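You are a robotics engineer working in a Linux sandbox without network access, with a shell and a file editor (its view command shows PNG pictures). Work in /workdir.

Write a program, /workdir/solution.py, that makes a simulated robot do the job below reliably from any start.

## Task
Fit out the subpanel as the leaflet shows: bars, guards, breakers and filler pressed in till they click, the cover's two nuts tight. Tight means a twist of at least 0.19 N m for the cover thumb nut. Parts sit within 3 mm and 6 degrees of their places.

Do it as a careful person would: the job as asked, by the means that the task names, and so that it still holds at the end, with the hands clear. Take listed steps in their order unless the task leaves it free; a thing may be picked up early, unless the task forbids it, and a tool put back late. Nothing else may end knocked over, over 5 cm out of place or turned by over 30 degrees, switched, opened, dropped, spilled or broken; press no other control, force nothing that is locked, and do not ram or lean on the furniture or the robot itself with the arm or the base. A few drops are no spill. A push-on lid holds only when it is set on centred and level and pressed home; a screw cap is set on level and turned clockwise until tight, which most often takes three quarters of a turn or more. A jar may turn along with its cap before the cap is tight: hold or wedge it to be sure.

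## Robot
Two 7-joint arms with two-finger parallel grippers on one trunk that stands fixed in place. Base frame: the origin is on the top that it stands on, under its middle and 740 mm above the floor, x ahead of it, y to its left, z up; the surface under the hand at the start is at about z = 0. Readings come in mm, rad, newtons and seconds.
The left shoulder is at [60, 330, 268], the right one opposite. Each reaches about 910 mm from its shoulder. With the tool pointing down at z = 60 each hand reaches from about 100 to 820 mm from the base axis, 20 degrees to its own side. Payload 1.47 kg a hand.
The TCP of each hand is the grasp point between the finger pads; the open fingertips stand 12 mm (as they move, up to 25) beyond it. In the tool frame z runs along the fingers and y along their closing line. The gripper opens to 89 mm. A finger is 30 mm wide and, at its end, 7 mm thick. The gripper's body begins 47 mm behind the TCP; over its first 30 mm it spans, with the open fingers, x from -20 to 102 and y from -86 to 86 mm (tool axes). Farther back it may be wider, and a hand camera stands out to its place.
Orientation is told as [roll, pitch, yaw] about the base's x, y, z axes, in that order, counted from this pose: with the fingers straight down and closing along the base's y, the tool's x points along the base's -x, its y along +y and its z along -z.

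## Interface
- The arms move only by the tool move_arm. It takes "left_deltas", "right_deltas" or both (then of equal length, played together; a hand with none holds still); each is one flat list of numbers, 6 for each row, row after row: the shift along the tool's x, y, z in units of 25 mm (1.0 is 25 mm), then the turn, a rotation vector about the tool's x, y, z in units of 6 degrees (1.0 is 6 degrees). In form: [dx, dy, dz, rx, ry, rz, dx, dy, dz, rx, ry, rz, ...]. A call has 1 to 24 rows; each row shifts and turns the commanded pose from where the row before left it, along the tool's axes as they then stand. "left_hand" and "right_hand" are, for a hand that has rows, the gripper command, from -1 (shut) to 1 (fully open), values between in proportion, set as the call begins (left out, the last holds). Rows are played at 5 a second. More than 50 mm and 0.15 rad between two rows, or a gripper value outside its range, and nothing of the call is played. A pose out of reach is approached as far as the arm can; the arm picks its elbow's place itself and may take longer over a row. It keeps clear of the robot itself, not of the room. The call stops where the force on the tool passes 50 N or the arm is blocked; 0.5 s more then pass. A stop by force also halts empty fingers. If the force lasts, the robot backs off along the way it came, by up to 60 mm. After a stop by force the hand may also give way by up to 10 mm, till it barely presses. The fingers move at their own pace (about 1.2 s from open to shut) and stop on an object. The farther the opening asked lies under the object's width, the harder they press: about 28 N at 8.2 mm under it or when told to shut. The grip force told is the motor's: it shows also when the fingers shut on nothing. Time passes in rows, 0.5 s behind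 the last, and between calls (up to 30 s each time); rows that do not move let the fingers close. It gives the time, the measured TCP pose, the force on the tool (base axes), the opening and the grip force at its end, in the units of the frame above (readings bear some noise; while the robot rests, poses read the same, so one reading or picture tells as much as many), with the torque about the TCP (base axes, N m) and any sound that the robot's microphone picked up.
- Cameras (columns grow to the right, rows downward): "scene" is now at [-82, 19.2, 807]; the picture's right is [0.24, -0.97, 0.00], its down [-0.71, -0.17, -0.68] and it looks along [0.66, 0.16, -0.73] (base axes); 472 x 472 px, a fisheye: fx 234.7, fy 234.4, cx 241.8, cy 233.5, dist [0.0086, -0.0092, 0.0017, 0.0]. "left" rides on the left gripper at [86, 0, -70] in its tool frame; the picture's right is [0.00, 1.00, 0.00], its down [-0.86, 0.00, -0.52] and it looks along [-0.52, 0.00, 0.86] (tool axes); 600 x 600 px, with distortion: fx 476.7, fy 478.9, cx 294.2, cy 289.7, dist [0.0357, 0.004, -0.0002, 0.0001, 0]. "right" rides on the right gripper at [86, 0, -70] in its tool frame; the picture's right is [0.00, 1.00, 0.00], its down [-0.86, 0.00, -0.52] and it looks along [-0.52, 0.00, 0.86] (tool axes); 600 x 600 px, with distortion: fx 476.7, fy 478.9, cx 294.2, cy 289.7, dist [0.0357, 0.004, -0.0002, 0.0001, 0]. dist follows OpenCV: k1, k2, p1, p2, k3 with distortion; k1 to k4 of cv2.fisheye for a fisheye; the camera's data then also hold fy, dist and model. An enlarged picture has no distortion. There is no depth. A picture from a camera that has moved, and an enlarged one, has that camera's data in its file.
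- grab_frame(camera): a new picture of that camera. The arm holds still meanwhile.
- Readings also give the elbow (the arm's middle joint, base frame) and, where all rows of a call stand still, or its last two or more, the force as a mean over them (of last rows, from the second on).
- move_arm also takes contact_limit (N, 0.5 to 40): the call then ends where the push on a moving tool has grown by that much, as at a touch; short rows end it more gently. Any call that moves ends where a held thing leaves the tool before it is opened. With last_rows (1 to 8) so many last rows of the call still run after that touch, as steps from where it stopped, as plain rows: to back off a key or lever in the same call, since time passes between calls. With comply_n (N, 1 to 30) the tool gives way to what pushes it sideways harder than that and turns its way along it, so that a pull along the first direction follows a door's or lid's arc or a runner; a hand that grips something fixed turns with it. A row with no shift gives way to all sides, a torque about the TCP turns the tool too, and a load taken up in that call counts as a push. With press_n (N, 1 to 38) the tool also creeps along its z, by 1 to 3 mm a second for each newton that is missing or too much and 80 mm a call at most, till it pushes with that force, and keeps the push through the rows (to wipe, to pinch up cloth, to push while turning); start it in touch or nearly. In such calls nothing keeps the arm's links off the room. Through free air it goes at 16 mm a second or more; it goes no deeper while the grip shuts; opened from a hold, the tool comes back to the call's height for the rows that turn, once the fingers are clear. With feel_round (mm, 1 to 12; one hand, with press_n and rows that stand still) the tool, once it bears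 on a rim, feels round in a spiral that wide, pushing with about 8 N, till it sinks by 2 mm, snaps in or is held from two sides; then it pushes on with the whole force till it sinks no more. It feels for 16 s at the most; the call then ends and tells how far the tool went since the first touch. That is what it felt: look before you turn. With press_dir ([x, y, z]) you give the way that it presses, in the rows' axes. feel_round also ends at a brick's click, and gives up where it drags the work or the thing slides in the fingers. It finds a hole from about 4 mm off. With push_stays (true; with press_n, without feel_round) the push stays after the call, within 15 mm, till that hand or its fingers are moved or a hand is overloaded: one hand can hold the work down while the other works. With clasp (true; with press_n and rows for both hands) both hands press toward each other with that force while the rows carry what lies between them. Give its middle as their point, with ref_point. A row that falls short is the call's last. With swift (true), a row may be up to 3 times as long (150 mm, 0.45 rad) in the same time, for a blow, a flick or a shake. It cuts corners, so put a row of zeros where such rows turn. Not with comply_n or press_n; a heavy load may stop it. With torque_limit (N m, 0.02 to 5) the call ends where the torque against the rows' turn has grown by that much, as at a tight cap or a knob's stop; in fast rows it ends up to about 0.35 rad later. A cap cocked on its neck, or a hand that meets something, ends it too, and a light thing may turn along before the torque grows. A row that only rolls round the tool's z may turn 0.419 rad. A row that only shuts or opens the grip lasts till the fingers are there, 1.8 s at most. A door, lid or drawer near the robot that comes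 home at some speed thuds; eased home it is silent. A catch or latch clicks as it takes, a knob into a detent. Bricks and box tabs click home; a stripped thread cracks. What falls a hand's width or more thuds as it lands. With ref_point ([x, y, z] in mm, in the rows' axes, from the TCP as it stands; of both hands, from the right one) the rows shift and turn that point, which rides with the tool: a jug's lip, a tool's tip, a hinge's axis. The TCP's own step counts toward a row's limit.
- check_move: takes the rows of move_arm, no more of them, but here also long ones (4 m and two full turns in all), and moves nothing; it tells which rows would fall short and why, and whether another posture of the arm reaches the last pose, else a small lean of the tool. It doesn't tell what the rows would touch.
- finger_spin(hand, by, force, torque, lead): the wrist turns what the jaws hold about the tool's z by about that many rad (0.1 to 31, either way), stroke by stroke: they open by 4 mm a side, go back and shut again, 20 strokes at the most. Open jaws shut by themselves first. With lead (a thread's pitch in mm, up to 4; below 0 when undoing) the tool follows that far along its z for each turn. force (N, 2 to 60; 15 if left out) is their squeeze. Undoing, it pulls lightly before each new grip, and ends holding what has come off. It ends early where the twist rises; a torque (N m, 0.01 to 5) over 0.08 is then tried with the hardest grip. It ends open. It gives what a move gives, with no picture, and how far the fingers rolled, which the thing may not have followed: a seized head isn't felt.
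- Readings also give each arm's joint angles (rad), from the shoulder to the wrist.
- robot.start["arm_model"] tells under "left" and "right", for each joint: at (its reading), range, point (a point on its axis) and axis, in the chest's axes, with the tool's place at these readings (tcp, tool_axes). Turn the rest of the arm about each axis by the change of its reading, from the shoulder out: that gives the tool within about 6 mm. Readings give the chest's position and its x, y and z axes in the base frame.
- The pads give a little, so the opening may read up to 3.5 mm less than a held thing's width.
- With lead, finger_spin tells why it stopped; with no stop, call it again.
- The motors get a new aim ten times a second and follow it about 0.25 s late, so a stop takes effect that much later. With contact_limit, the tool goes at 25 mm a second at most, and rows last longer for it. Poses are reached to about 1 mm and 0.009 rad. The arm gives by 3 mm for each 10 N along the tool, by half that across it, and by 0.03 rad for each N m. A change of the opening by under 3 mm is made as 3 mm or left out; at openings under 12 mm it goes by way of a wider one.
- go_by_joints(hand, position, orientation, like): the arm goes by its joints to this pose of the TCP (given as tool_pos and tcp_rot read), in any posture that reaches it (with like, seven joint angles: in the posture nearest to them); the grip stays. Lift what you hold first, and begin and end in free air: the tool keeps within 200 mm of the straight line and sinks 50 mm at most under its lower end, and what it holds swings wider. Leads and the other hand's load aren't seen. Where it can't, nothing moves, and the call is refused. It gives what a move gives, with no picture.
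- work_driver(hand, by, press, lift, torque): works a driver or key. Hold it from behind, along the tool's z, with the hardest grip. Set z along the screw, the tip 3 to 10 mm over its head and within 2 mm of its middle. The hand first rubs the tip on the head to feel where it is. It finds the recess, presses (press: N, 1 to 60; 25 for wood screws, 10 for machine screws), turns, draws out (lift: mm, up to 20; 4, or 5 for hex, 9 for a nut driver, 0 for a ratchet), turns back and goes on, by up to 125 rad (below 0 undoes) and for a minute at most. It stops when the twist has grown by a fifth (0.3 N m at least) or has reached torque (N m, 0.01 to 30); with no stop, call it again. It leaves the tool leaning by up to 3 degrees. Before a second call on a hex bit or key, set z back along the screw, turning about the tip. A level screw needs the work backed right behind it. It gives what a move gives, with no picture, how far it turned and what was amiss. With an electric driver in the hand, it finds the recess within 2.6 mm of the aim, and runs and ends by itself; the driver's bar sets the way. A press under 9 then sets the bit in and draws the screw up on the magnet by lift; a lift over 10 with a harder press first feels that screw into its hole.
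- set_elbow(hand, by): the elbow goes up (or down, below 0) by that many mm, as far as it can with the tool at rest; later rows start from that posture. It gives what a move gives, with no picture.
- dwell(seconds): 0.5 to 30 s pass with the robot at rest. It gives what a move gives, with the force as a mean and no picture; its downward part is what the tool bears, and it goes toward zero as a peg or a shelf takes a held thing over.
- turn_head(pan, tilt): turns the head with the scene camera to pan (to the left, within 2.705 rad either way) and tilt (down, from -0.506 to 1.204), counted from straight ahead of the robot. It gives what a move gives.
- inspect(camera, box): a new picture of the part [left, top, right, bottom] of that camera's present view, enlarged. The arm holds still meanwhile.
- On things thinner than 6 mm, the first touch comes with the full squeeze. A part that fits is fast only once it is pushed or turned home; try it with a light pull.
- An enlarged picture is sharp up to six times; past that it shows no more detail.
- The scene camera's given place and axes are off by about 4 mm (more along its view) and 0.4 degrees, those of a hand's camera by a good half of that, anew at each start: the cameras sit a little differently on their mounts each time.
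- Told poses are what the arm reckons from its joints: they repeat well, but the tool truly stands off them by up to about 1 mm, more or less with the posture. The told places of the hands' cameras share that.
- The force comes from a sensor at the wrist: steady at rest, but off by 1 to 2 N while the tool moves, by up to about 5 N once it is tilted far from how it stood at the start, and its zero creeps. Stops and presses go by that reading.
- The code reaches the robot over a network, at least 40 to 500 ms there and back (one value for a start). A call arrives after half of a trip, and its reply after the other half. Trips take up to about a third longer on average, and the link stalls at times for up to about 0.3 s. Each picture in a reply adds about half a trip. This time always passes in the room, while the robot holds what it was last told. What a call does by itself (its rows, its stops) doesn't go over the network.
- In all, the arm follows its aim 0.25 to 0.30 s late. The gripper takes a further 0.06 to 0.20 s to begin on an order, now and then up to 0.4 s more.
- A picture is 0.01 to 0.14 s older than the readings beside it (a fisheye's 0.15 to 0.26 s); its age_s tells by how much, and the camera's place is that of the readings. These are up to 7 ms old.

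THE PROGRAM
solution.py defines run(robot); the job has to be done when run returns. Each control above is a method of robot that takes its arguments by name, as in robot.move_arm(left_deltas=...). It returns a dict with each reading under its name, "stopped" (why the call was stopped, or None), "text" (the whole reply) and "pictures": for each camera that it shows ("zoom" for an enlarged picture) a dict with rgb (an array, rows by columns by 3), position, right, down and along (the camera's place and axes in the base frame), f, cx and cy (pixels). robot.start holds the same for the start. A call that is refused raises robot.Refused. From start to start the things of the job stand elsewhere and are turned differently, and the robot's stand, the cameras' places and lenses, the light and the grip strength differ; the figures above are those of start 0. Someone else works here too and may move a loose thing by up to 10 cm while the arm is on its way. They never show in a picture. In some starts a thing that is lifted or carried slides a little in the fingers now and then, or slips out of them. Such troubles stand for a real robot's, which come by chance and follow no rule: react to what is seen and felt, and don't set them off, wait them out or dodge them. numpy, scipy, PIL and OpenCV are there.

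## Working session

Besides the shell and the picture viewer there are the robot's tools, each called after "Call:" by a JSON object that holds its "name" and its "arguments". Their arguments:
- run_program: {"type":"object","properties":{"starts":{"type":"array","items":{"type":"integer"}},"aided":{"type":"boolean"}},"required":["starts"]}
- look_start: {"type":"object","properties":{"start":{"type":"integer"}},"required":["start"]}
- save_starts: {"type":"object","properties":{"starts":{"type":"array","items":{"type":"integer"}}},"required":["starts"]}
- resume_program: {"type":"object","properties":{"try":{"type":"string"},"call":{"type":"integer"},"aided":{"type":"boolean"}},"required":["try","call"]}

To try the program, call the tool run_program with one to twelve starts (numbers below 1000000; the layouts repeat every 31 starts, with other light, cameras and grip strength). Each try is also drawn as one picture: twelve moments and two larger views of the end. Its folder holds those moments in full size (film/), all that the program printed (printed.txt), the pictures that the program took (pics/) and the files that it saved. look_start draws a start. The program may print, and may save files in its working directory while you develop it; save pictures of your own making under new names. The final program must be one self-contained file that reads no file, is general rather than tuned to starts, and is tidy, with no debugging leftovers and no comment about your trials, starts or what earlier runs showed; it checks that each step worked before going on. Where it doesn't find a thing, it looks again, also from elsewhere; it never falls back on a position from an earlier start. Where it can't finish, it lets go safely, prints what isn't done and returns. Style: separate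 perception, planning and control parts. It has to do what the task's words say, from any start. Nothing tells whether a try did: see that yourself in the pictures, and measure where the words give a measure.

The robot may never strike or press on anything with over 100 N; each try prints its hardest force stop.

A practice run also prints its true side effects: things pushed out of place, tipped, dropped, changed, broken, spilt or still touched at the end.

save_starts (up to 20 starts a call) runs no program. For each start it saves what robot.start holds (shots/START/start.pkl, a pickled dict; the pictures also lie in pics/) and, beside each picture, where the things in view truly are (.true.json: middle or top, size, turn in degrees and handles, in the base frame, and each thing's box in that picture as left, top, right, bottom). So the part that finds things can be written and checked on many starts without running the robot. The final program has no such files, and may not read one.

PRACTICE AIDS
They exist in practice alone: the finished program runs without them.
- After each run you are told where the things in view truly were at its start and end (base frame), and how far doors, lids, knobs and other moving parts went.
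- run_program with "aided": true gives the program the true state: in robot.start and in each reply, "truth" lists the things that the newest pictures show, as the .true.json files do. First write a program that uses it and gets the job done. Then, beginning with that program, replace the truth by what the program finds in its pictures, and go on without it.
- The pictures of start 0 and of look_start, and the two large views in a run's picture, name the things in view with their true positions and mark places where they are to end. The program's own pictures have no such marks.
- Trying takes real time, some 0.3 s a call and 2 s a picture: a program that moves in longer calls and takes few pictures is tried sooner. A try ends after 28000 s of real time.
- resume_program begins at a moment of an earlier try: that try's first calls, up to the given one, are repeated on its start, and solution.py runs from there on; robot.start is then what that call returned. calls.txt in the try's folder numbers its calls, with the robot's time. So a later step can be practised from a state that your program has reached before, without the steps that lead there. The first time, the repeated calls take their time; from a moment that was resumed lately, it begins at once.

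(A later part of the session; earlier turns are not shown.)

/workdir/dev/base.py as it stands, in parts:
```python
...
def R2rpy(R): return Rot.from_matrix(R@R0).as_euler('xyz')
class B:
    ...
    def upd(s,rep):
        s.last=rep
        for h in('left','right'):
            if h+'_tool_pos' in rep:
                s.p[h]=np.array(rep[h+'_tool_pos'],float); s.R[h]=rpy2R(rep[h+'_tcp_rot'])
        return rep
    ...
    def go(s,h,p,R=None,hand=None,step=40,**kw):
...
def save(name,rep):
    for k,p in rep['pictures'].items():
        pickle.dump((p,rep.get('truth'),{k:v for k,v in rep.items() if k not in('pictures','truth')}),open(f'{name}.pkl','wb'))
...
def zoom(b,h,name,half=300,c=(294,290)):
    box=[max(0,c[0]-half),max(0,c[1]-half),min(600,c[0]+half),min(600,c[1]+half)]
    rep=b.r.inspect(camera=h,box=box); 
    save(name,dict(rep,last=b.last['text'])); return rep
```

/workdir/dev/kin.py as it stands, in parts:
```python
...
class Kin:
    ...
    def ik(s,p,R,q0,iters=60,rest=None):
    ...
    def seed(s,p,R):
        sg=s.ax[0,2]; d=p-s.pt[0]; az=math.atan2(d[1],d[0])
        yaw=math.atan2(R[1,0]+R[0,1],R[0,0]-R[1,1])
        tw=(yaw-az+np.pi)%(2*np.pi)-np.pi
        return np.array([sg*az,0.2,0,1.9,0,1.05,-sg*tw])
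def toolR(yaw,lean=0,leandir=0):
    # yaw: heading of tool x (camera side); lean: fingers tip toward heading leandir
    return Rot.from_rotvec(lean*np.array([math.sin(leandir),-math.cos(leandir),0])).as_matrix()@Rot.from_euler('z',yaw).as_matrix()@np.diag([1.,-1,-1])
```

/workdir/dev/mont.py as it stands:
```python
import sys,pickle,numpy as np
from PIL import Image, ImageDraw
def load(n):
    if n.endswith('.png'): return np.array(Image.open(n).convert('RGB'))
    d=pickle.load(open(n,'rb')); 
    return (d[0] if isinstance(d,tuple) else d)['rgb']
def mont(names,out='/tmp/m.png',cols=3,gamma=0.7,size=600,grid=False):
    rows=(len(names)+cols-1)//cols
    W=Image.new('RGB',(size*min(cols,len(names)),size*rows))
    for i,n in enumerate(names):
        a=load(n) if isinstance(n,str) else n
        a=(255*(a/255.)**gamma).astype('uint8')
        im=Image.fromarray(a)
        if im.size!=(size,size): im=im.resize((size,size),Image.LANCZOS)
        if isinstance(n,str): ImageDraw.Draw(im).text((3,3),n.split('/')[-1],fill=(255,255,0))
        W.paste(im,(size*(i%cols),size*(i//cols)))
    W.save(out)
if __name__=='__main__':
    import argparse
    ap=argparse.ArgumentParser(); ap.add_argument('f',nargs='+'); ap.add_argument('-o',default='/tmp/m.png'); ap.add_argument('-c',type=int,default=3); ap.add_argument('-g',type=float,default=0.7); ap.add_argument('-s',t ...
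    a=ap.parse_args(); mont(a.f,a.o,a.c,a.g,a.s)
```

View /tmp/m.png

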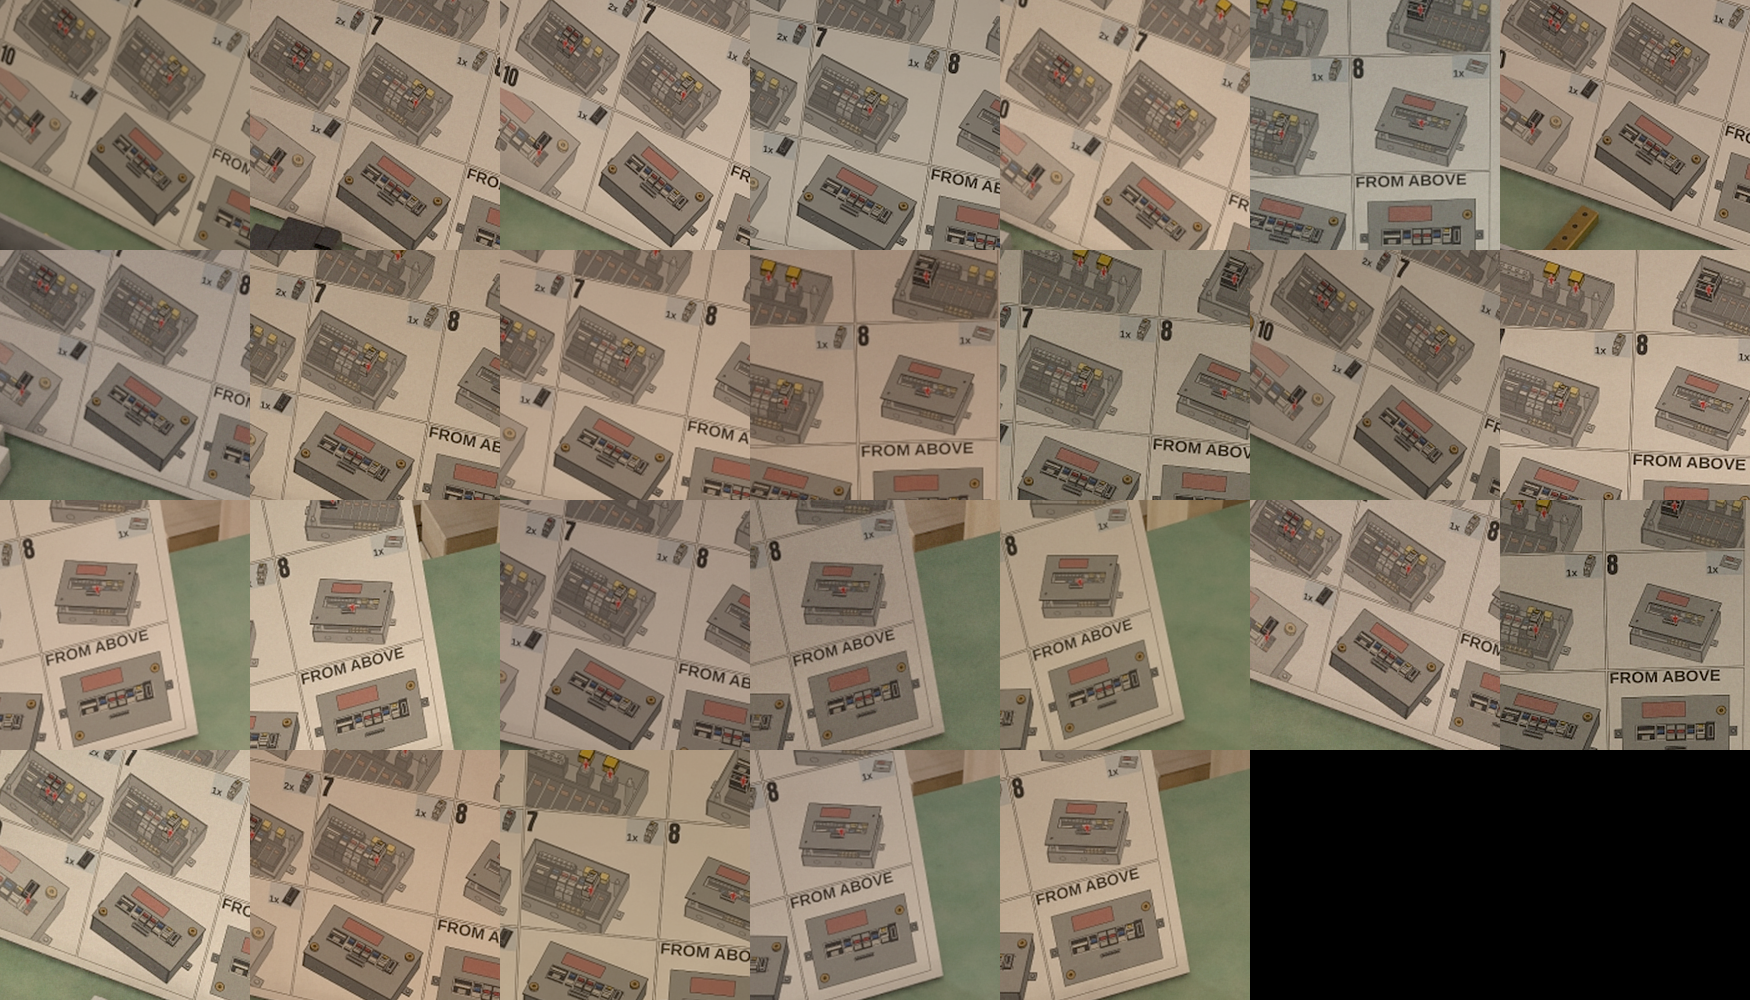

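View /tmp/m1.png

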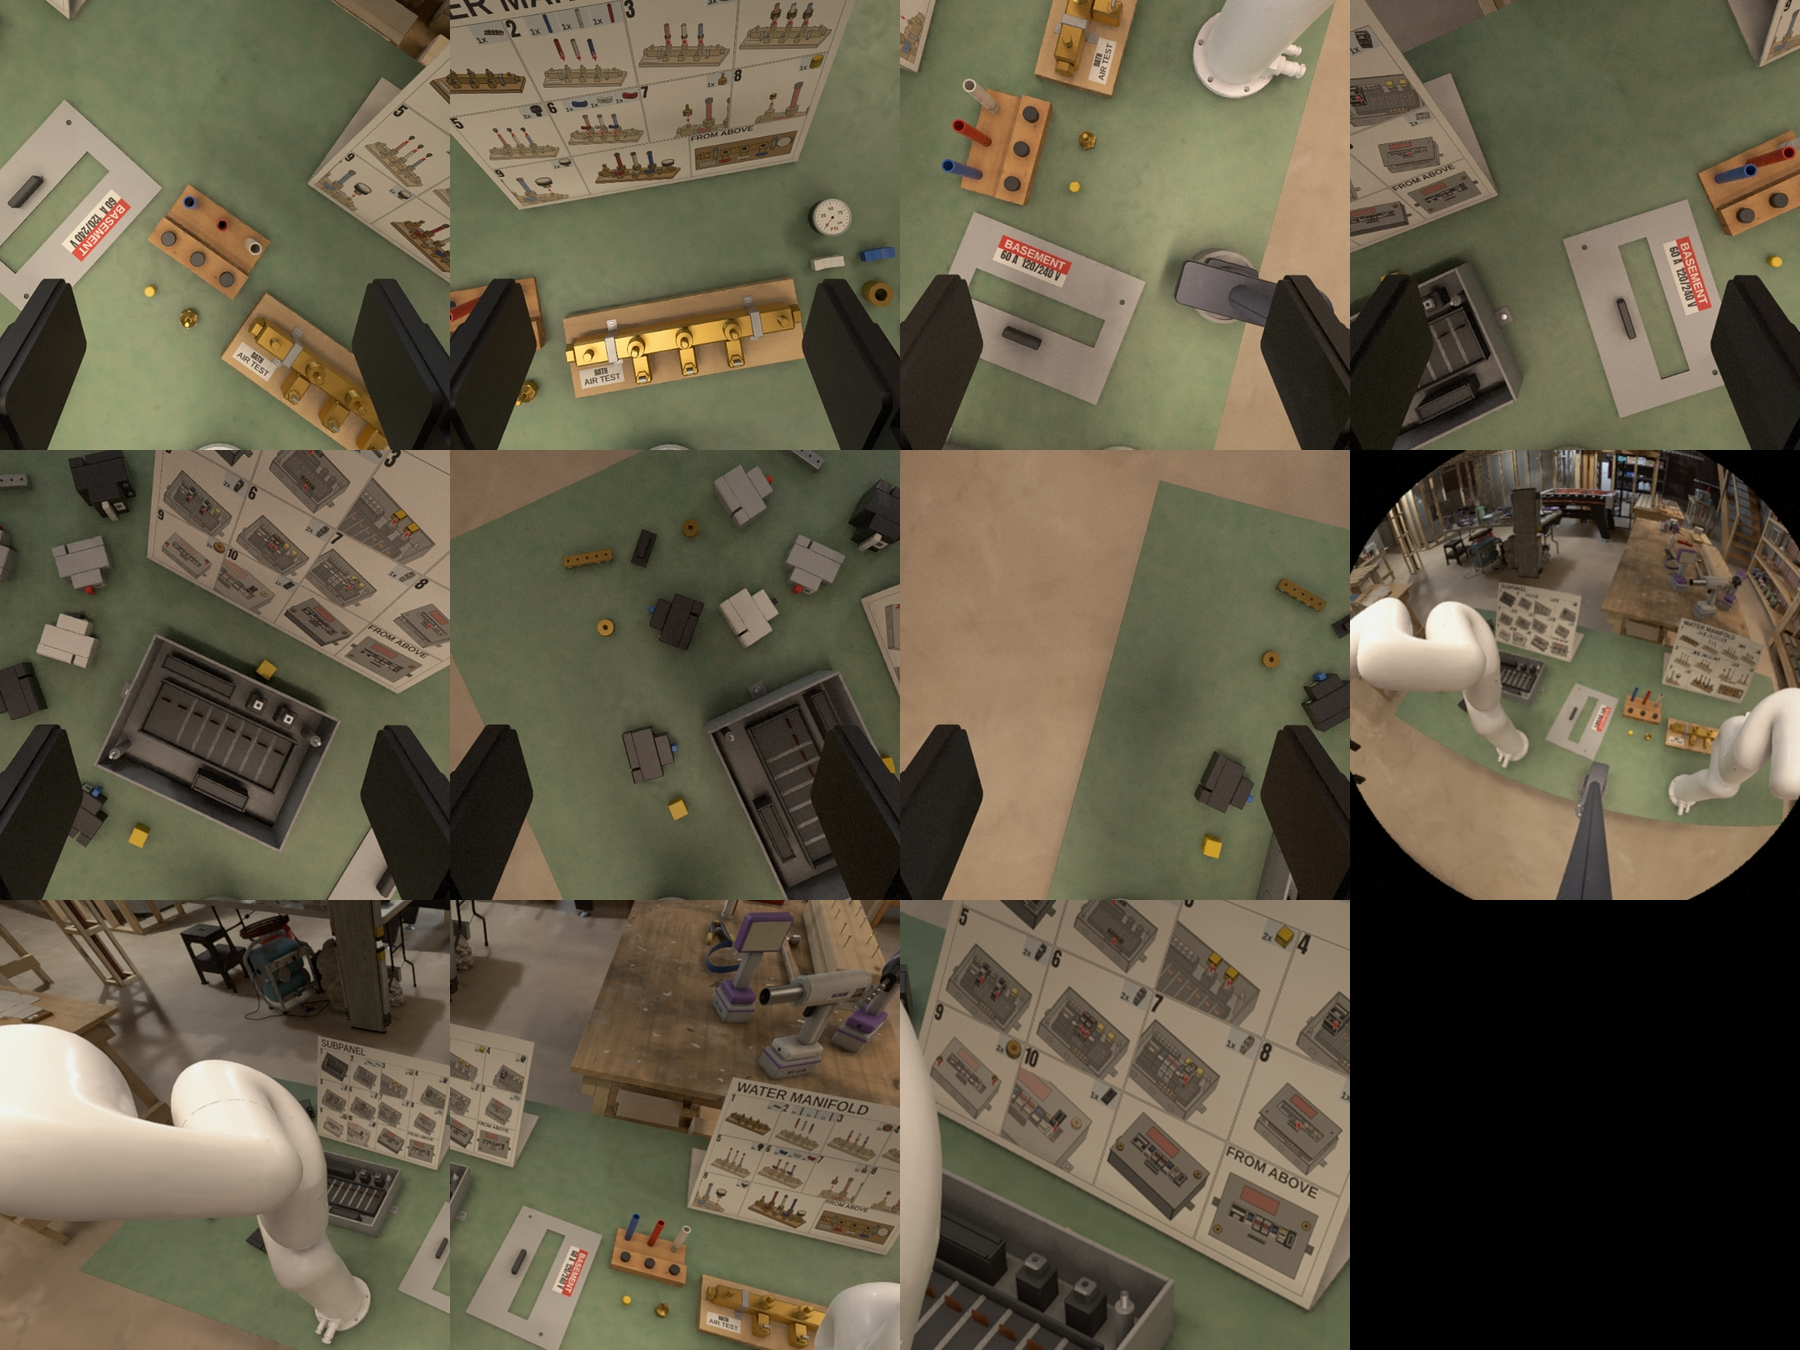

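```bash
cd /workdir; cat > dev/tri.py <<'E'
import pickle,numpy as np,cv2
np.set_printoptions(precision=2,suppress=True)
D='/workdir/runs/006_start3/'
def pic(n): return pickle.load(open(D+n+'.pkl','rb'))[0]
def ray(c,uv):
    d=c['along']+(uv[0]-c['cx'])/c['f']*c['right']+(uv[1]-c['cy'])/c['f']*c['down']; return c['position'],d/np.linalg.norm(d)
def tri(*obs):
    A=np.zeros((3,3));b=np.zeros(3)
    for n,uv in obs:
        o,d=ray(pic(n),uv); M=np.eye(3)-np.outer(d,d); A+=M;b+=M@o
    return np.linalg.solve(A,b)
def onz(n,uv,z):
    o,d=ray(pic(n),uv); return o+d*(z-o[2])/d[2]
E
python3 - <<'E'
import sys; sys.path.insert(0,'dev')
from tri import *
print('stud FR',tri(('box0_2',(115,284)),('box2_0',(165,215))))
print('stud NL',tri(('box0_1',(471,193)),('box2_3',(398,390))))
print('post NL',tri(('box0_1',(450,207)),('box2_3',(384,354))))
print('lug R',tri(('box0_2',(298,302)),('box2_0',(244,342))))
print('lug L',tri(('box0_2',(455,302)),('box2_0',(321,479))))
print('ped R corner',tri(('box0_2',(272,254)),('box2_0',(270,268))))
print('rim NL',tri(('box0_1',(517,117)),('box2_3',(470,372))))
print('rim NR',tri(('box0_0',(69,118)),('box3_2',(122,372))))
print('bay NL',tri(('box0_1',(376,329)),('box2_3',(266,283))))
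print('bay NR',tri(('box0_0',(212,330)),('box3_2',(330,292))))
print('bay FR',tri(('box0_2',(214,206)),('box2_0',(291,175))))
print('ground holder NR',tri(('box0_0',(306,207)),('box3_2',(239,196))))
print('stab 8',tri(('box0_0',(248,516)),('box2_0',(391,175))))
print('floor NR',tri(('box0_0',(164,191)),('box3_2',(190,250))))
for n,uv,z in(('box0_0',(69,118),63),('box0_1',(517,117),63),('box0_2',(300,415),63)): print(onz(n,uv,z))
print('breaker blue top face z=24')
P=[onz('blue0',uv,24) for uv in((126,480),(479,471),(122,268),(474,260),(194,168),(398,163),(371,472),(391,472),(124,411))]
ey=P[1]-P[0]; ey/=np.linalg.norm(ey); ez=np.cross([0,0,1],ey); c=(P[0]+P[1])/2
for p in P: print((p-c)@ey,(p-c)@ez)
for uv in((286,122),(330,122)): p=onz('blue0',uv,20); print((p-c)@ey,(p-c)@ez)
print('bar')
P=[onz('neutral0',uv,13) for uv in((82,415),(527,248),(58,350),(503,180),(104,371),(167,346),(483,225),(465,182))]
ey=P[1]-P[0]; ey/=np.linalg.norm(ey); ez=np.cross([0,0,1],ey); c=(P[0]+P[1])/2
for p in P: print((p-c)@ey,(p-c)@ez)
print('cover')
P=[onz('cover0',uv,2) for uv in((500,483),(407,45),(98,111),(191,548),(369,453),(299,126),(229,141),(299,468),(451,458),(169,131),(261,448),(223,272),(160,285),(197,460),(193,279))]
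ey=P[1]-P[0]; ey/=np.linalg.norm(ey); ez=np.cross([0,0,1],ey); c=np.mean(P[:4],0); print(c,np.degrees(np.arctan2(ey[1],ey[0])))
for p in P: print('%.1f %.1f'%((p-c)@ey,(p-c)@ez))
for uv in((391,326),(372,234),(354,237),(372,329)): p=onz('cover0',uv,22); print((p-c)@ey,(p-c)@ez)
E
```

```text
stud FR [ 384.93 -157.1    82.92]
stud NL [260.52  73.15  83.04]
post NL [260.3   73.68  66.96]
lug R [ 395.28 -116.38   54.51]
lug L [395.49 -71.57  53.7 ]
ped R corner [ 384.54 -128.39   38.27]
rim NL [235.98  92.2   65.92]
rim NR [ 234.18 -177.01   63.68]
bay NL [288.65  64.92  29.43]
bay NR [ 288.82 -147.18   33.36]
bay FR [ 370.34 -147.88   30.78]
ground holder NR [ 251.51 -118.18   35.18]
stab 8 [ 345.71 -137.91   28.88]
floor NR [ 237.65 -173.15    2.43]
[ 233.63 -177.44   63.  ]
[234.03  93.89  63.  ]
[ 424.87 -113.73   63.  ]
breaker blue top face z=24
-35.361686306814406 2.849846260171077e-14
35.361686306814406 2.834495625909724e-14
-35.12710336914564 42.44669805766626
35.43704606743912 42.30156234712227
-20.222033723835384 62.125902545878986
20.687357999272542 62.128184944996796
13.714963925423488 0.3509874401804026
17.721513781822267 0.24893956901734943
-35.42501332770778 13.81265051875483
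-1.5701312685324849 71.41114934898455
7.372889042681582 71.19364296929051
bar
-48.62258953817768 -4.534594238442353e-16
48.62258953817768 4.534594238442353e-16
-48.54600835809011 14.149186102240046
48.90658868592379 14.7777369554795
-41.2704408457999 6.836025973408588
-27.44263029811473 7.099361794930985
41.82041216496219 7.580806892127132
41.457707068386604 17.12543606255648
cover
[ 285.04 -371.92    2.  ] -167.93144708511102
-137.6 -97.2
137.8 -97.2
137.6 97.7
-137.8 96.8
-103.1 -22.4
102.7 -21.8
102.6 22.3
-103.3 21.7
-116.5 -71.0
116.4 57.3
-86.5 42.0
24.3 42.6
24.5 82.2
-85.6 82.1
23.9 61.6
-28.219647194865367 -49.15715994836642
26.594309662500663 -49.42835639109639
27.052171108080866 -38.790106769654905
-27.647710543565946 -37.95665386416945
```

```bash
cd /workdir; cat > dev/sweep.py <<'E'
import sys; sys.path.insert(0,'/workdir/dev')
from tri import *
from scipy.spatial.transform import Rotation as Rot
from scipy.optimize import least_squares
import re
def gray(c):
    g=cv2.GaussianBlur(np.sqrt(c['rgb'].astype(np.float32)/255),(0,0),0.8); return g
names=[f'box{k}_{i}' for k in range(5) for i in range(4)]
C={n:pic(n) for n in names}
for c in C.values(): c['g']=gray(c)
def cam(c,cal):
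    Rc=np.stack([c['right'],c['down'],c['along']],1); Rc=Rot.from_matrix(Rc).as_matrix()
    return c['position']+Rc@cal[:3],Rc@Rot.from_rotvec(cal[3:6]/300).as_matrix()
def proj(c,cal,pose,P):
    R=Rot.from_euler('z',pose[2]/100).as_matrix(); W=P@R.T+[pose[0],pose[1],0]
    o,Rc=cam(c,cal); d=(W-o)@Rc; return d[...,:2]/d[...,2:]*c['f']+[c['cx'],c['cy']]
def samp(g,uv):
    sh=uv.shape[:-1]; u=uv.reshape(-1,2).astype(np.float32); n=len(u); pad=(-n)%1000
    u=np.concatenate([u,np.zeros((pad,2),np.float32)]).reshape(-1,1000,2)
    return cv2.remap(g,u,None,cv2.INTER_LINEAR,borderMode=cv2.BORDER_CONSTANT,borderValue=(np.nan,)*3).reshape(-1,3)[:n].reshape(*sh,3)
def rim(x):
    H=x[9]; a,b,t=135,95,x[10]; P=[];T=[]
    for A,Bv in((a,b),(a-t,b-t)):
        for s in(-1,1):
            for u in np.linspace(-120,120,17): P.append([u,s*Bv,H]);T.append([1,0,0])
            for u in np.linspace(-80,80,11): P.append([s*A,u,H]);T.append([0,1,0])
    return np.array(P,float),np.array(T,float)
def calib():
    x=np.array([0,0,0,0,0,0,329.3,-41.8,-157.08,65,3.])
    for K in(14,8,5,3,2,2):
        obs=[]
        for n,c in C.items():
            P,T=rim(x); uv=proj(c,x[:6],x[6:9],P); t=proj(c,x[:6],x[6:9],P+T)-uv; t/=np.linalg.norm(t,axis=1)[:,None]; nr=t[:,::-1]*[1,-1]
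            # bright stripe between outer and inner edge
            m=len(P)//2; mid=(uv[:m]+uv[m:])/2; w=((uv[:m]-uv[m:])*nr[:m]).sum(1)/2
            offs=np.arange(-K,K+.01,.25); al=np.arange(-6,7,2)
            def prof(sh): return samp(c['g'],mid[:,None,None]+(offs[None,:,None,None]+sh[:,None,None,None])*nr[:m,None,None]+al[None,None,:,None]*t[:m,None,None]).mean(2)
            e=np.linalg.norm(prof(w+.7)-prof(w-.7),axis=2)*np.linalg.norm(prof(-w+.7)-prof(-w-.7),axis=2)
            ok=np.isfinite(e).all(1); e=np.nan_to_num(e); j=e.argmax(1); ok&=e.max(1)>3e-4
            obs.append((c,np.where(ok)[0],nr[:m][ok],mid[ok]+offs[j][ok,None]*nr[:m][ok]))
        def res(x):
            P,T=rim(x); m=len(P)//2; M=(P[:m]+P[m:])/2
            return np.concatenate([((proj(c,x[:6],x[6:9],M[i])-q)*nr).sum(1) for c,i,nr,q in obs]+[x[:6]*0.3,[(x[10]-3)*100]])
        r=least_squares(res,x,loss='cauchy',f_scale=1.0); x=r.x
    print(x,np.median(np.abs(r.fun)))
    return x
def section(x,axis,rng,span,zr=(0,88),step=0.2,views=names):
    us=np.arange(*rng,step); zs=np.arange(*zr,step); al=np.linspace(*span,10)
    P=np.zeros((len(zs),len(us),len(al),3)); P[...,axis]=us[None,:,None]; P[...,1-axis]=al; P[...,2]=zs[:,None,None]
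    per={}
    for n in views:
        c=C[n]; uv=proj(c,x[:6],x[6:9],P); t=uv[:,:,-1]-uv[:,:,0]; t/=np.linalg.norm(t,axis=-1,keepdims=True); nr=(t[...,::-1]*[1,-1])[:,:,None]
        e=np.linalg.norm(np.nanmean(samp(c['g'],uv+.7*nr)-samp(c['g'],uv-.7*nr),axis=2),axis=-1)
        per.setdefault(n[:4],[]).append(e)
    E=np.nanmean([np.nanmean(np.minimum(v,0.03),0) for v in map(np.array,per.values())],0)
    im=np.clip(np.nan_to_num(E)/0.03,0,1)**2*255
    im=cv2.resize(im[::-1].astype('uint8'),None,fx=2,fy=2); im=cv2.cvtColor(im,cv2.COLOR_GRAY2BGR); s=2/step
    for u in range(int(np.ceil(rng[0]/10)*10),int(rng[1]),10):
        p=int((u-rng[0])*s+1); cv2.line(im,(p,0),(p,im.shape[0]),(0,70,0)); cv2.putText(im,str(u),(p,10),0,0.4,(0,255,255))
    for z in range(int(np.ceil(zr[0]/10)*10),int(zr[1]),10):
        p=int((zr[1]-z)*s-1); cv2.line(im,(0,p),(im.shape[1],p),(0,70,0)); cv2.putText(im,str(z),(0,p),0,0.4,(0,255,255))
    return im
if __name__=='__main__':
    import warnings; warnings.simplefilter('ignore')
    x=calib(); np.save('/workdir/data/cal006.npy',x)
    a=section(x,0,(-10,140),(-25,5),(0,40)); b=section(x,1,(-100,50),(25,33),(0,72))
    cv2.imwrite('/tmp/m.png',np.vstack([a,b]))
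E
python3 dev/sweep.py
```

```text
[  -0.25   -3.76   -1.75   -3.33    1.31   -1.07  328.94  -40.5  -156.69
   66.94    3.  ] 0.5411448142839008
```

View /tmp/m.png

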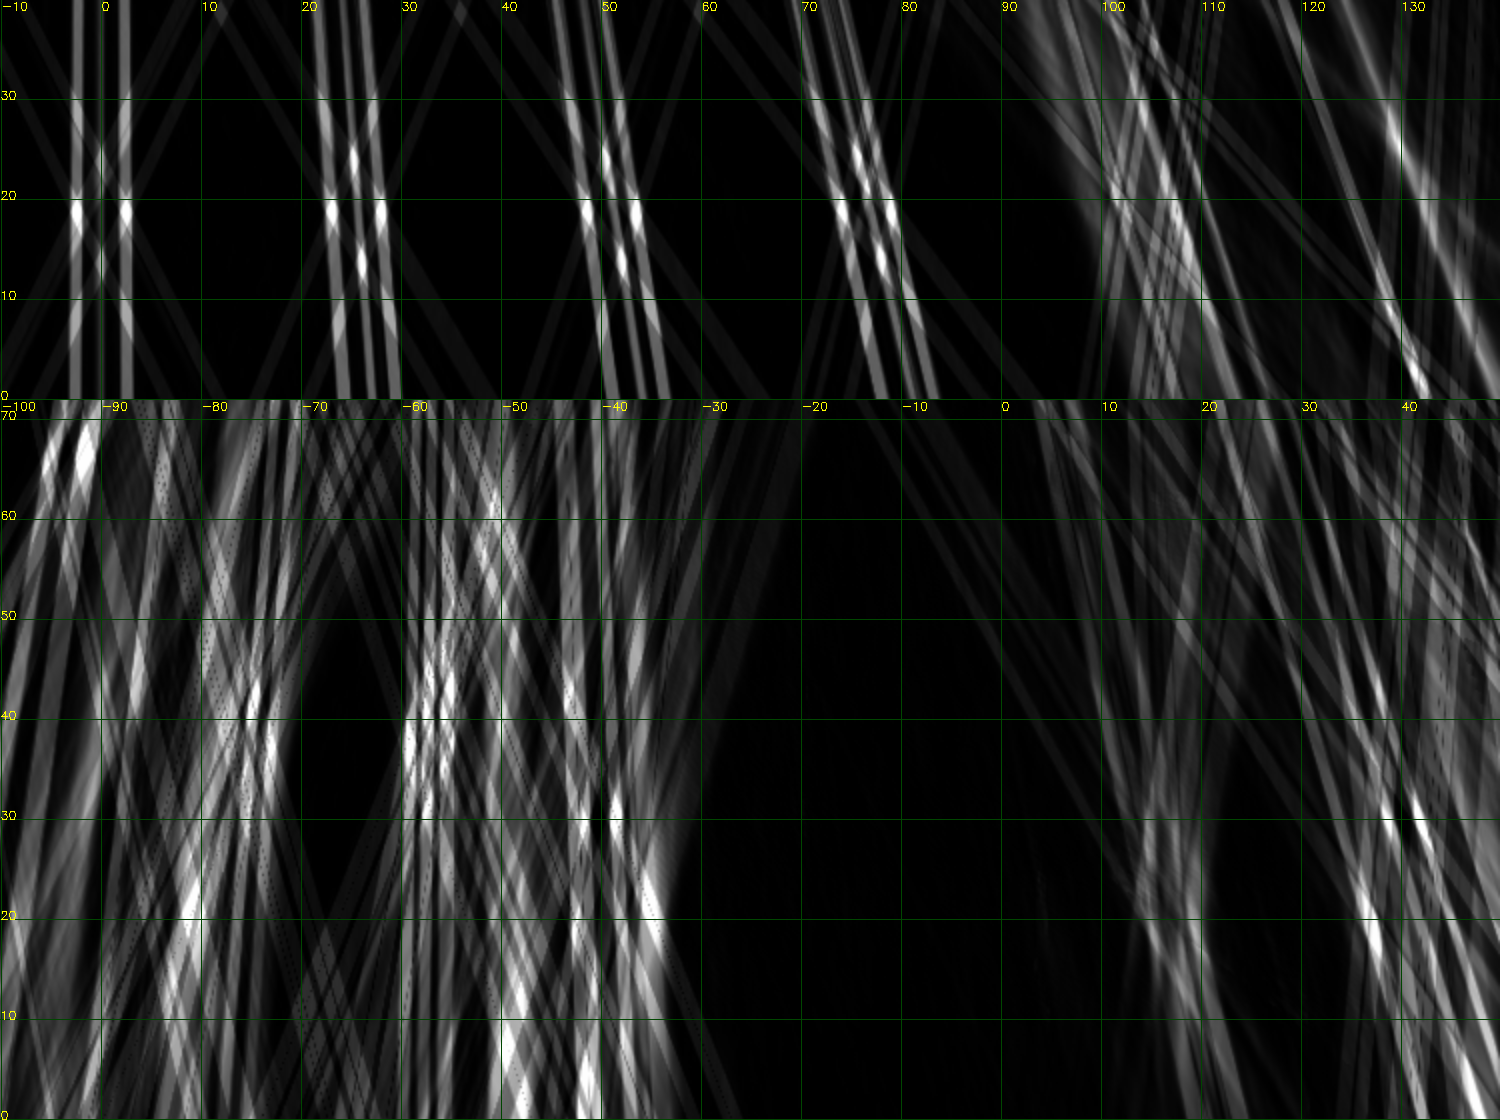

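```bash
cd /workdir; cat dev/base.py dev/kin.py > solution.py; cat >> solution.py <<'E'
def run(robot):
    np.set_printoptions(precision=3,suppress=True)
    b=B(robot); K={h:Kin(robot.start,h) for h in('left','right')}
    def jump(h,p,R):
        p=np.array(p,float); q,e=K[h].ik(p,R,K[h].seed(p,R))
        try:
            return b.upd(robot.go_by_joints(hand=h,position=list(p),orientation=list(R2rpy(R)),like=list(q[0])))
        except robot.Refused as ex: print('refused',p,q,e,ex)
    def see(h,look,dist,head,tilt):
        R=toolR(head+np.pi,tilt-0.5434,head); al=R@np.array([-0.517,0,0.856]); cam=np.array(look,float)-al*dist
        return jump(h,cam-R@np.array([86,0,-70]),R)
    jump('right',[300,-330,330],toolR(0))
    jump('left',[350,330,330],toolR(0))
    L=lambda x,y,z:np.array([329+y,-40.5-x,z])
    for k,(head,tilt) in enumerate(((1.57,0),(1.57,0.5),(-1.57,0.5),(0.3,0.5),(3.14,0.45))):
        see('right',L(0,0,40),260,head,tilt)
        rep=robot.grab_frame(camera='right'); c=rep['pictures']['right']; zoom(b,'right',f'd{k}_all',290)
        for nm,P in dict(lug=L(75,66,50),lug2=L(30,66,50),stud=L(116,57,72),stud2=L(-116,-70,72),g0=L(72,-66,38),g1=L(0,-66,38),n0=L(-5,66,38),n1=L(-105,66,38),b0=L(95,25,24),b1=L(-95,-30,24),b2=L(0,25,24)).items():
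            uv=proj(c,P)
            if min(uv)>55 and max(uv)<545: zoom(b,'right',f'd{k}_{nm}',50,tuple(int(v) for v in uv))
    jump('right',[300,-330,330],toolR(0))
    for k,yaw in enumerate((0,1.57)):
        jump('left',[380,200,230],toolR(yaw))
        see('right',[380,200,280],350,1.57,1.5)
        for w in ((1,0.1,-0.46,-1) if k==0 else (1,0.1,-0.46,-1)):
            b.go('left',b.p['left'],hand=w); b.go('left',b.p['left'],hand=w)
            print(k,w,b.last['left_width'],b.last['left_tool_pos'])
            zoom(b,'right',f'grip{k}_{w}',200)
            zoom(b,'left',f'own{k}_{w}',290)
    jump('right',[300,-330,330],toolR(0))
    jump('left',[400,520,60],toolR(0))
    for w in(1,0.7,0.4,0.1,-0.2,-0.46,-0.7,-1):
        b.go('left',[400,520,35],hand=w); b.go('left',[400,520,35],hand=w)
        rep=b.go('left',[400,520,5],step=3,contact_limit=3)
        print(w,rep['left_width'],rep['left_tool_pos'],rep['left_ft_force'],rep['stopped'])
    print(rep['text'])
E
```

```text
(no output)
```

Call:
{"name": "run_program", "arguments": {"starts": [3]}}

```text
start 3: the program ran to its end; ended at 138 s after 130 calls; force stops 0; side effects: none; picture: runs/011_start3/film.png
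truly, at the start (base frame, mm): subpanel cover middle [287.0, -370.0, 11.0], turned -168.0 degrees; neutral bar middle [334.0, 186.0, 7.0], turned -69.0 degrees; ground bar middle [476.0, 26.0, 7.0], turned -124.0 degrees; lug guard middle [183.0, 19.0, 10.0], turned 153.0 degrees; lug guard middle [487.0, 386.0, 10.0], turned 178.0 degrees; main breaker middle [466.0, 164.0, 25.0], turned -29.0 degrees; blue-handled breaker middle [444.0, 282.0, 12.0], turned -156.0 degrees; red-handled breaker middle [308.0, 407.0, 12.0], turned 15.0 degrees; red-handled breaker middle [470.0, -89.0, 12.0], turned 97.0 degrees; blue-handled breaker middle [39.0, 200.0, 12.0], turned 161.0 degrees; ground fault breaker middle [627.0, 287.0, 12.0], turned 167.0 degrees; filler plate middle [144.0, 121.0, 9.0], turned 64.0 degrees; subpanel leaflet middle [634.0, -20.0, 133.0], turned -90.0 degrees
truly, at the end (base frame, mm): subpanel cover middle [287.0, -370.0, 11.0], turned -168.0 degrees; neutral bar middle [334.0, 186.0, 7.0], turned -69.0 degrees; ground bar middle [476.0, 26.0, 7.0], turned -124.0 degrees; lug guard middle [183.0, 19.0, 10.0], turned 153.0 degrees; lug guard middle [487.0, 386.0, 10.0], turned 178.0 degrees; main breaker middle [466.0, 164.0, 25.0], turned -29.0 degrees; blue-handled breaker middle [444.0, 282.0, 12.0], turned -156.0 degrees; red-handled breaker middle [308.0, 407.0, 12.0], turned 15.0 degrees; red-handled breaker middle [470.0, -89.0, 12.0], turned 97.0 degrees; blue-handled breaker middle [39.0, 200.0, 12.0], turned 161.0 degrees; ground fault breaker middle [627.0, 287.0, 12.0], turned 167.0 degrees; filler plate middle [144.0, 121.0, 9.0], turned 64.0 degrees; blue pex pipe middle [380.0, -560.0, 53.0], turned -90.0 degrees; pipe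 stopper middle [320.0, -560.0, 26.0], turned -90.0 degrees; red pex pipe middle [380.0, -610.0, 53.0], turned -90.0 degrees; valve dust cap middle [238.0, -580.0, 8.0], turned -90.0 degrees
8] [-0.1, 0.4, 0.8] stopped in row 7 (left hand): the force on the tool changed by as much as was asked; the commanded pose now lies on the row's line, as far along as the tool got
STOP stopped in row 6 (left hand): the force on the tool changed by as much as was asked; the commanded pose now lies on the row's line, as far along as the tool got
0.1 49.2 [399.9, 520.3, 23.1] [0.2, 0.1, 0.6] stopped in row 6 (left hand): the force on the tool changed by as much as was asked; the commanded pose now lies on the row's line, as far along as the tool got
STOP stopped in row 6 (left hand): the force on the tool changed by as much as was asked; the commanded pose now lies on the row's line, as far along as the tool got
-0.2 36.1 [399.9, 520.0, 24.6] [-0.1, 0.1, 0.4] stopped in row 6 (left hand): the force on the tool changed by as much as was asked; the commanded pose now lies on the row's line, as far along as the tool got
STOP stopped in row 9 (left hand): the force on the tool changed by as much as was asked; the commanded pose now lies on the row's line, as far along as the tool got
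-0.46 23.9 [399.7, 520.3, 17.3] [-0.1, 0.0, 0.9] stopped in row 9 (left hand): the force on the tool changed by as much as was asked; the commanded pose now lies on the row's line, as far along as the tool got
STOP stopped in row 8 (left hand): the force on the tool changed by as much as was asked; the commanded pose now lies on the row's line, as far along as the tool got
-0.7 13.1 [400.0, 519.6, 17.5] [0.0, -0.1, 1.2] stopped in row 8 (left hand): the force on the tool changed by as much as was asked; the commanded pose now lies on the row's line, as far along as the tool got
-1 0.0 [400.3, 519.6, 5.1] [0.2, 0.2, 0.0] None
clock: 137.7
left_tool_pos: [400.3, 519.6, 5.1]
left_tcp_rot: [0.0, -0.002, -3.141]
left_ft_force: [0.2, 0.2, 0.0]
left_torque: [-0.03, 0.03, 0.0]
left_width: 0.0
left_grip_force: 22.0
left_joint angles: [-0.321, 0.227, -0.171, 2.541, 0.103, 0.38, -0.583]
left_elbow: [168.0, 375.1, 542.0]
right_tool_pos: [299.5, -330.1, 330.0]
right_tcp_rot: [-0.003, 0.002, -3.138]
right_ft_force: [0.3, 0.0, 0.1]
right_torque: [0.01, 0.05, 0.0]
right_width: 88.8
right_grip_force: 0.0
right_joint angles: [0.002, -0.829, -0.003, 2.416, 0.0, 1.553, -0.003]
right_elbow: [-119.9, -329.8, 505.0]
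left joints allow a turn about the tool's z of: [3.316, -4.363]
chest position: [0.1, 0.0, 267.8]
chest axes: [[1.0, 0.0, 0.0], [0.0, 1.0, 0.0], [0.0, 0.0, 1.0]]
head pan, tilt: [0.229, 1.14]
```

```bash
cd /workdir/runs/011_start3; grep -v STOP printed.txt | cut -c1-90 | head -18; ls *.pkl | tr '\n' ' '; python3 ../../dev/mont.py grip0_1.pkl grip0_0.1.pkl grip0_-0.46.pkl grip0_-1.pkl grip1_1.pkl grip1_-1.pkl -g 0.5
```

```text
0 1 88.8 [379.8, 200.1, 229.9]
0 0.1 48.8 [379.8, 200.1, 229.9]
0 -0.46 23.9 [379.8, 200.1, 229.8]
0 -1 0.0 [379.8, 200.1, 229.8]
1 1 88.8 [379.7, 200.0, 229.4]
1 0.1 48.8 [379.7, 200.0, 230.4]
1 -0.46 23.9 [379.7, 200.0, 230.3]
1 -1 0.0 [379.7, 200.0, 230.3]
1 88.8 [399.9, 520.2, 12.5] [0.2, 0.2, 0.5] stopped in row 10 (left hand): the force on th
0.7 75.9 [399.6, 520.2, 17.4] [-0.3, 0.2, 1.0] stopped in row 8 (left hand): the force on 
0.4 62.1 [400.2, 520.4, 20.8] [-0.1, 0.4, 0.8] stopped in row 7 (left hand): the force on 
0.1 49.2 [399.9, 520.3, 23.1] [0.2, 0.1, 0.6] stopped in row 6 (left hand): the force on t
-0.2 36.1 [399.9, 520.0, 24.6] [-0.1, 0.1, 0.4] stopped in row 6 (left hand): the force on
-0.46 23.9 [399.7, 520.3, 17.3] [-0.1, 0.0, 0.9] stopped in row 9 (left hand): the force o
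-0.7 13.1 [400.0, 519.6, 17.5] [0.0, -0.1, 1.2] stopped in row 8 (left hand): the force on
-1 0.0 [400.3, 519.6, 5.1] [0.2, 0.2, 0.0] None
clock: 137.7
left_tool_pos: [400.3, 519.6, 5.1]
d0_all.pkl d0_b0.pkl d0_b1.pkl d0_b2.pkl d0_g0.pkl d0_g1.pkl d0_lug.pkl d0_lug2.pkl d0_n0.pkl d0_n1.pkl d0_stud2.pkl d1_all.pkl d1_b0.pkl d1_b1.pkl d1_b2.pkl d1_g0.pkl d1_g1.pkl d1_lug.pkl d1_lug2.pkl d1_n0.pkl d1_n1.pkl d1_stud.pkl d1_stud2.pkl d2_all.pkl d2_b0.pkl d2_b1.pkl d2_b2.pkl d2_g0.pkl d2_g1.pkl d2_lug.pkl d2_lug2.pkl d2_n0.pkl d2_n1.pkl d2_stud.pkl d3_all.pkl d3_b0.pkl d3_b1.pkl d3_b2.pkl d3_g0.pkl d3_g1.pkl d3_lug.pkl d3_lug2.pkl d3_n0.pkl d3_n1.pkl d4_all.pkl d4_b0.pkl d4_b1.pkl d4_b2.pkl d4_g0.pkl d4_g1.pkl d4_lug.pkl d4_lug2.pkl d4_n0.pkl d4_n1.pkl d4_stud2.pkl grip0_-0.46.pkl grip0_-1.pkl grip0_0.1.pkl grip0_1.pkl grip1_-0.46.pkl grip1_-1.pkl grip1_0.1.pkl grip1_1.pkl own0_-0.46.pkl own0_-1.pkl own0_0.1.pkl own0_1.pkl own1_-0.46.pkl own1_-1.pkl own1_0.1.pkl own1_1.pkl 
```

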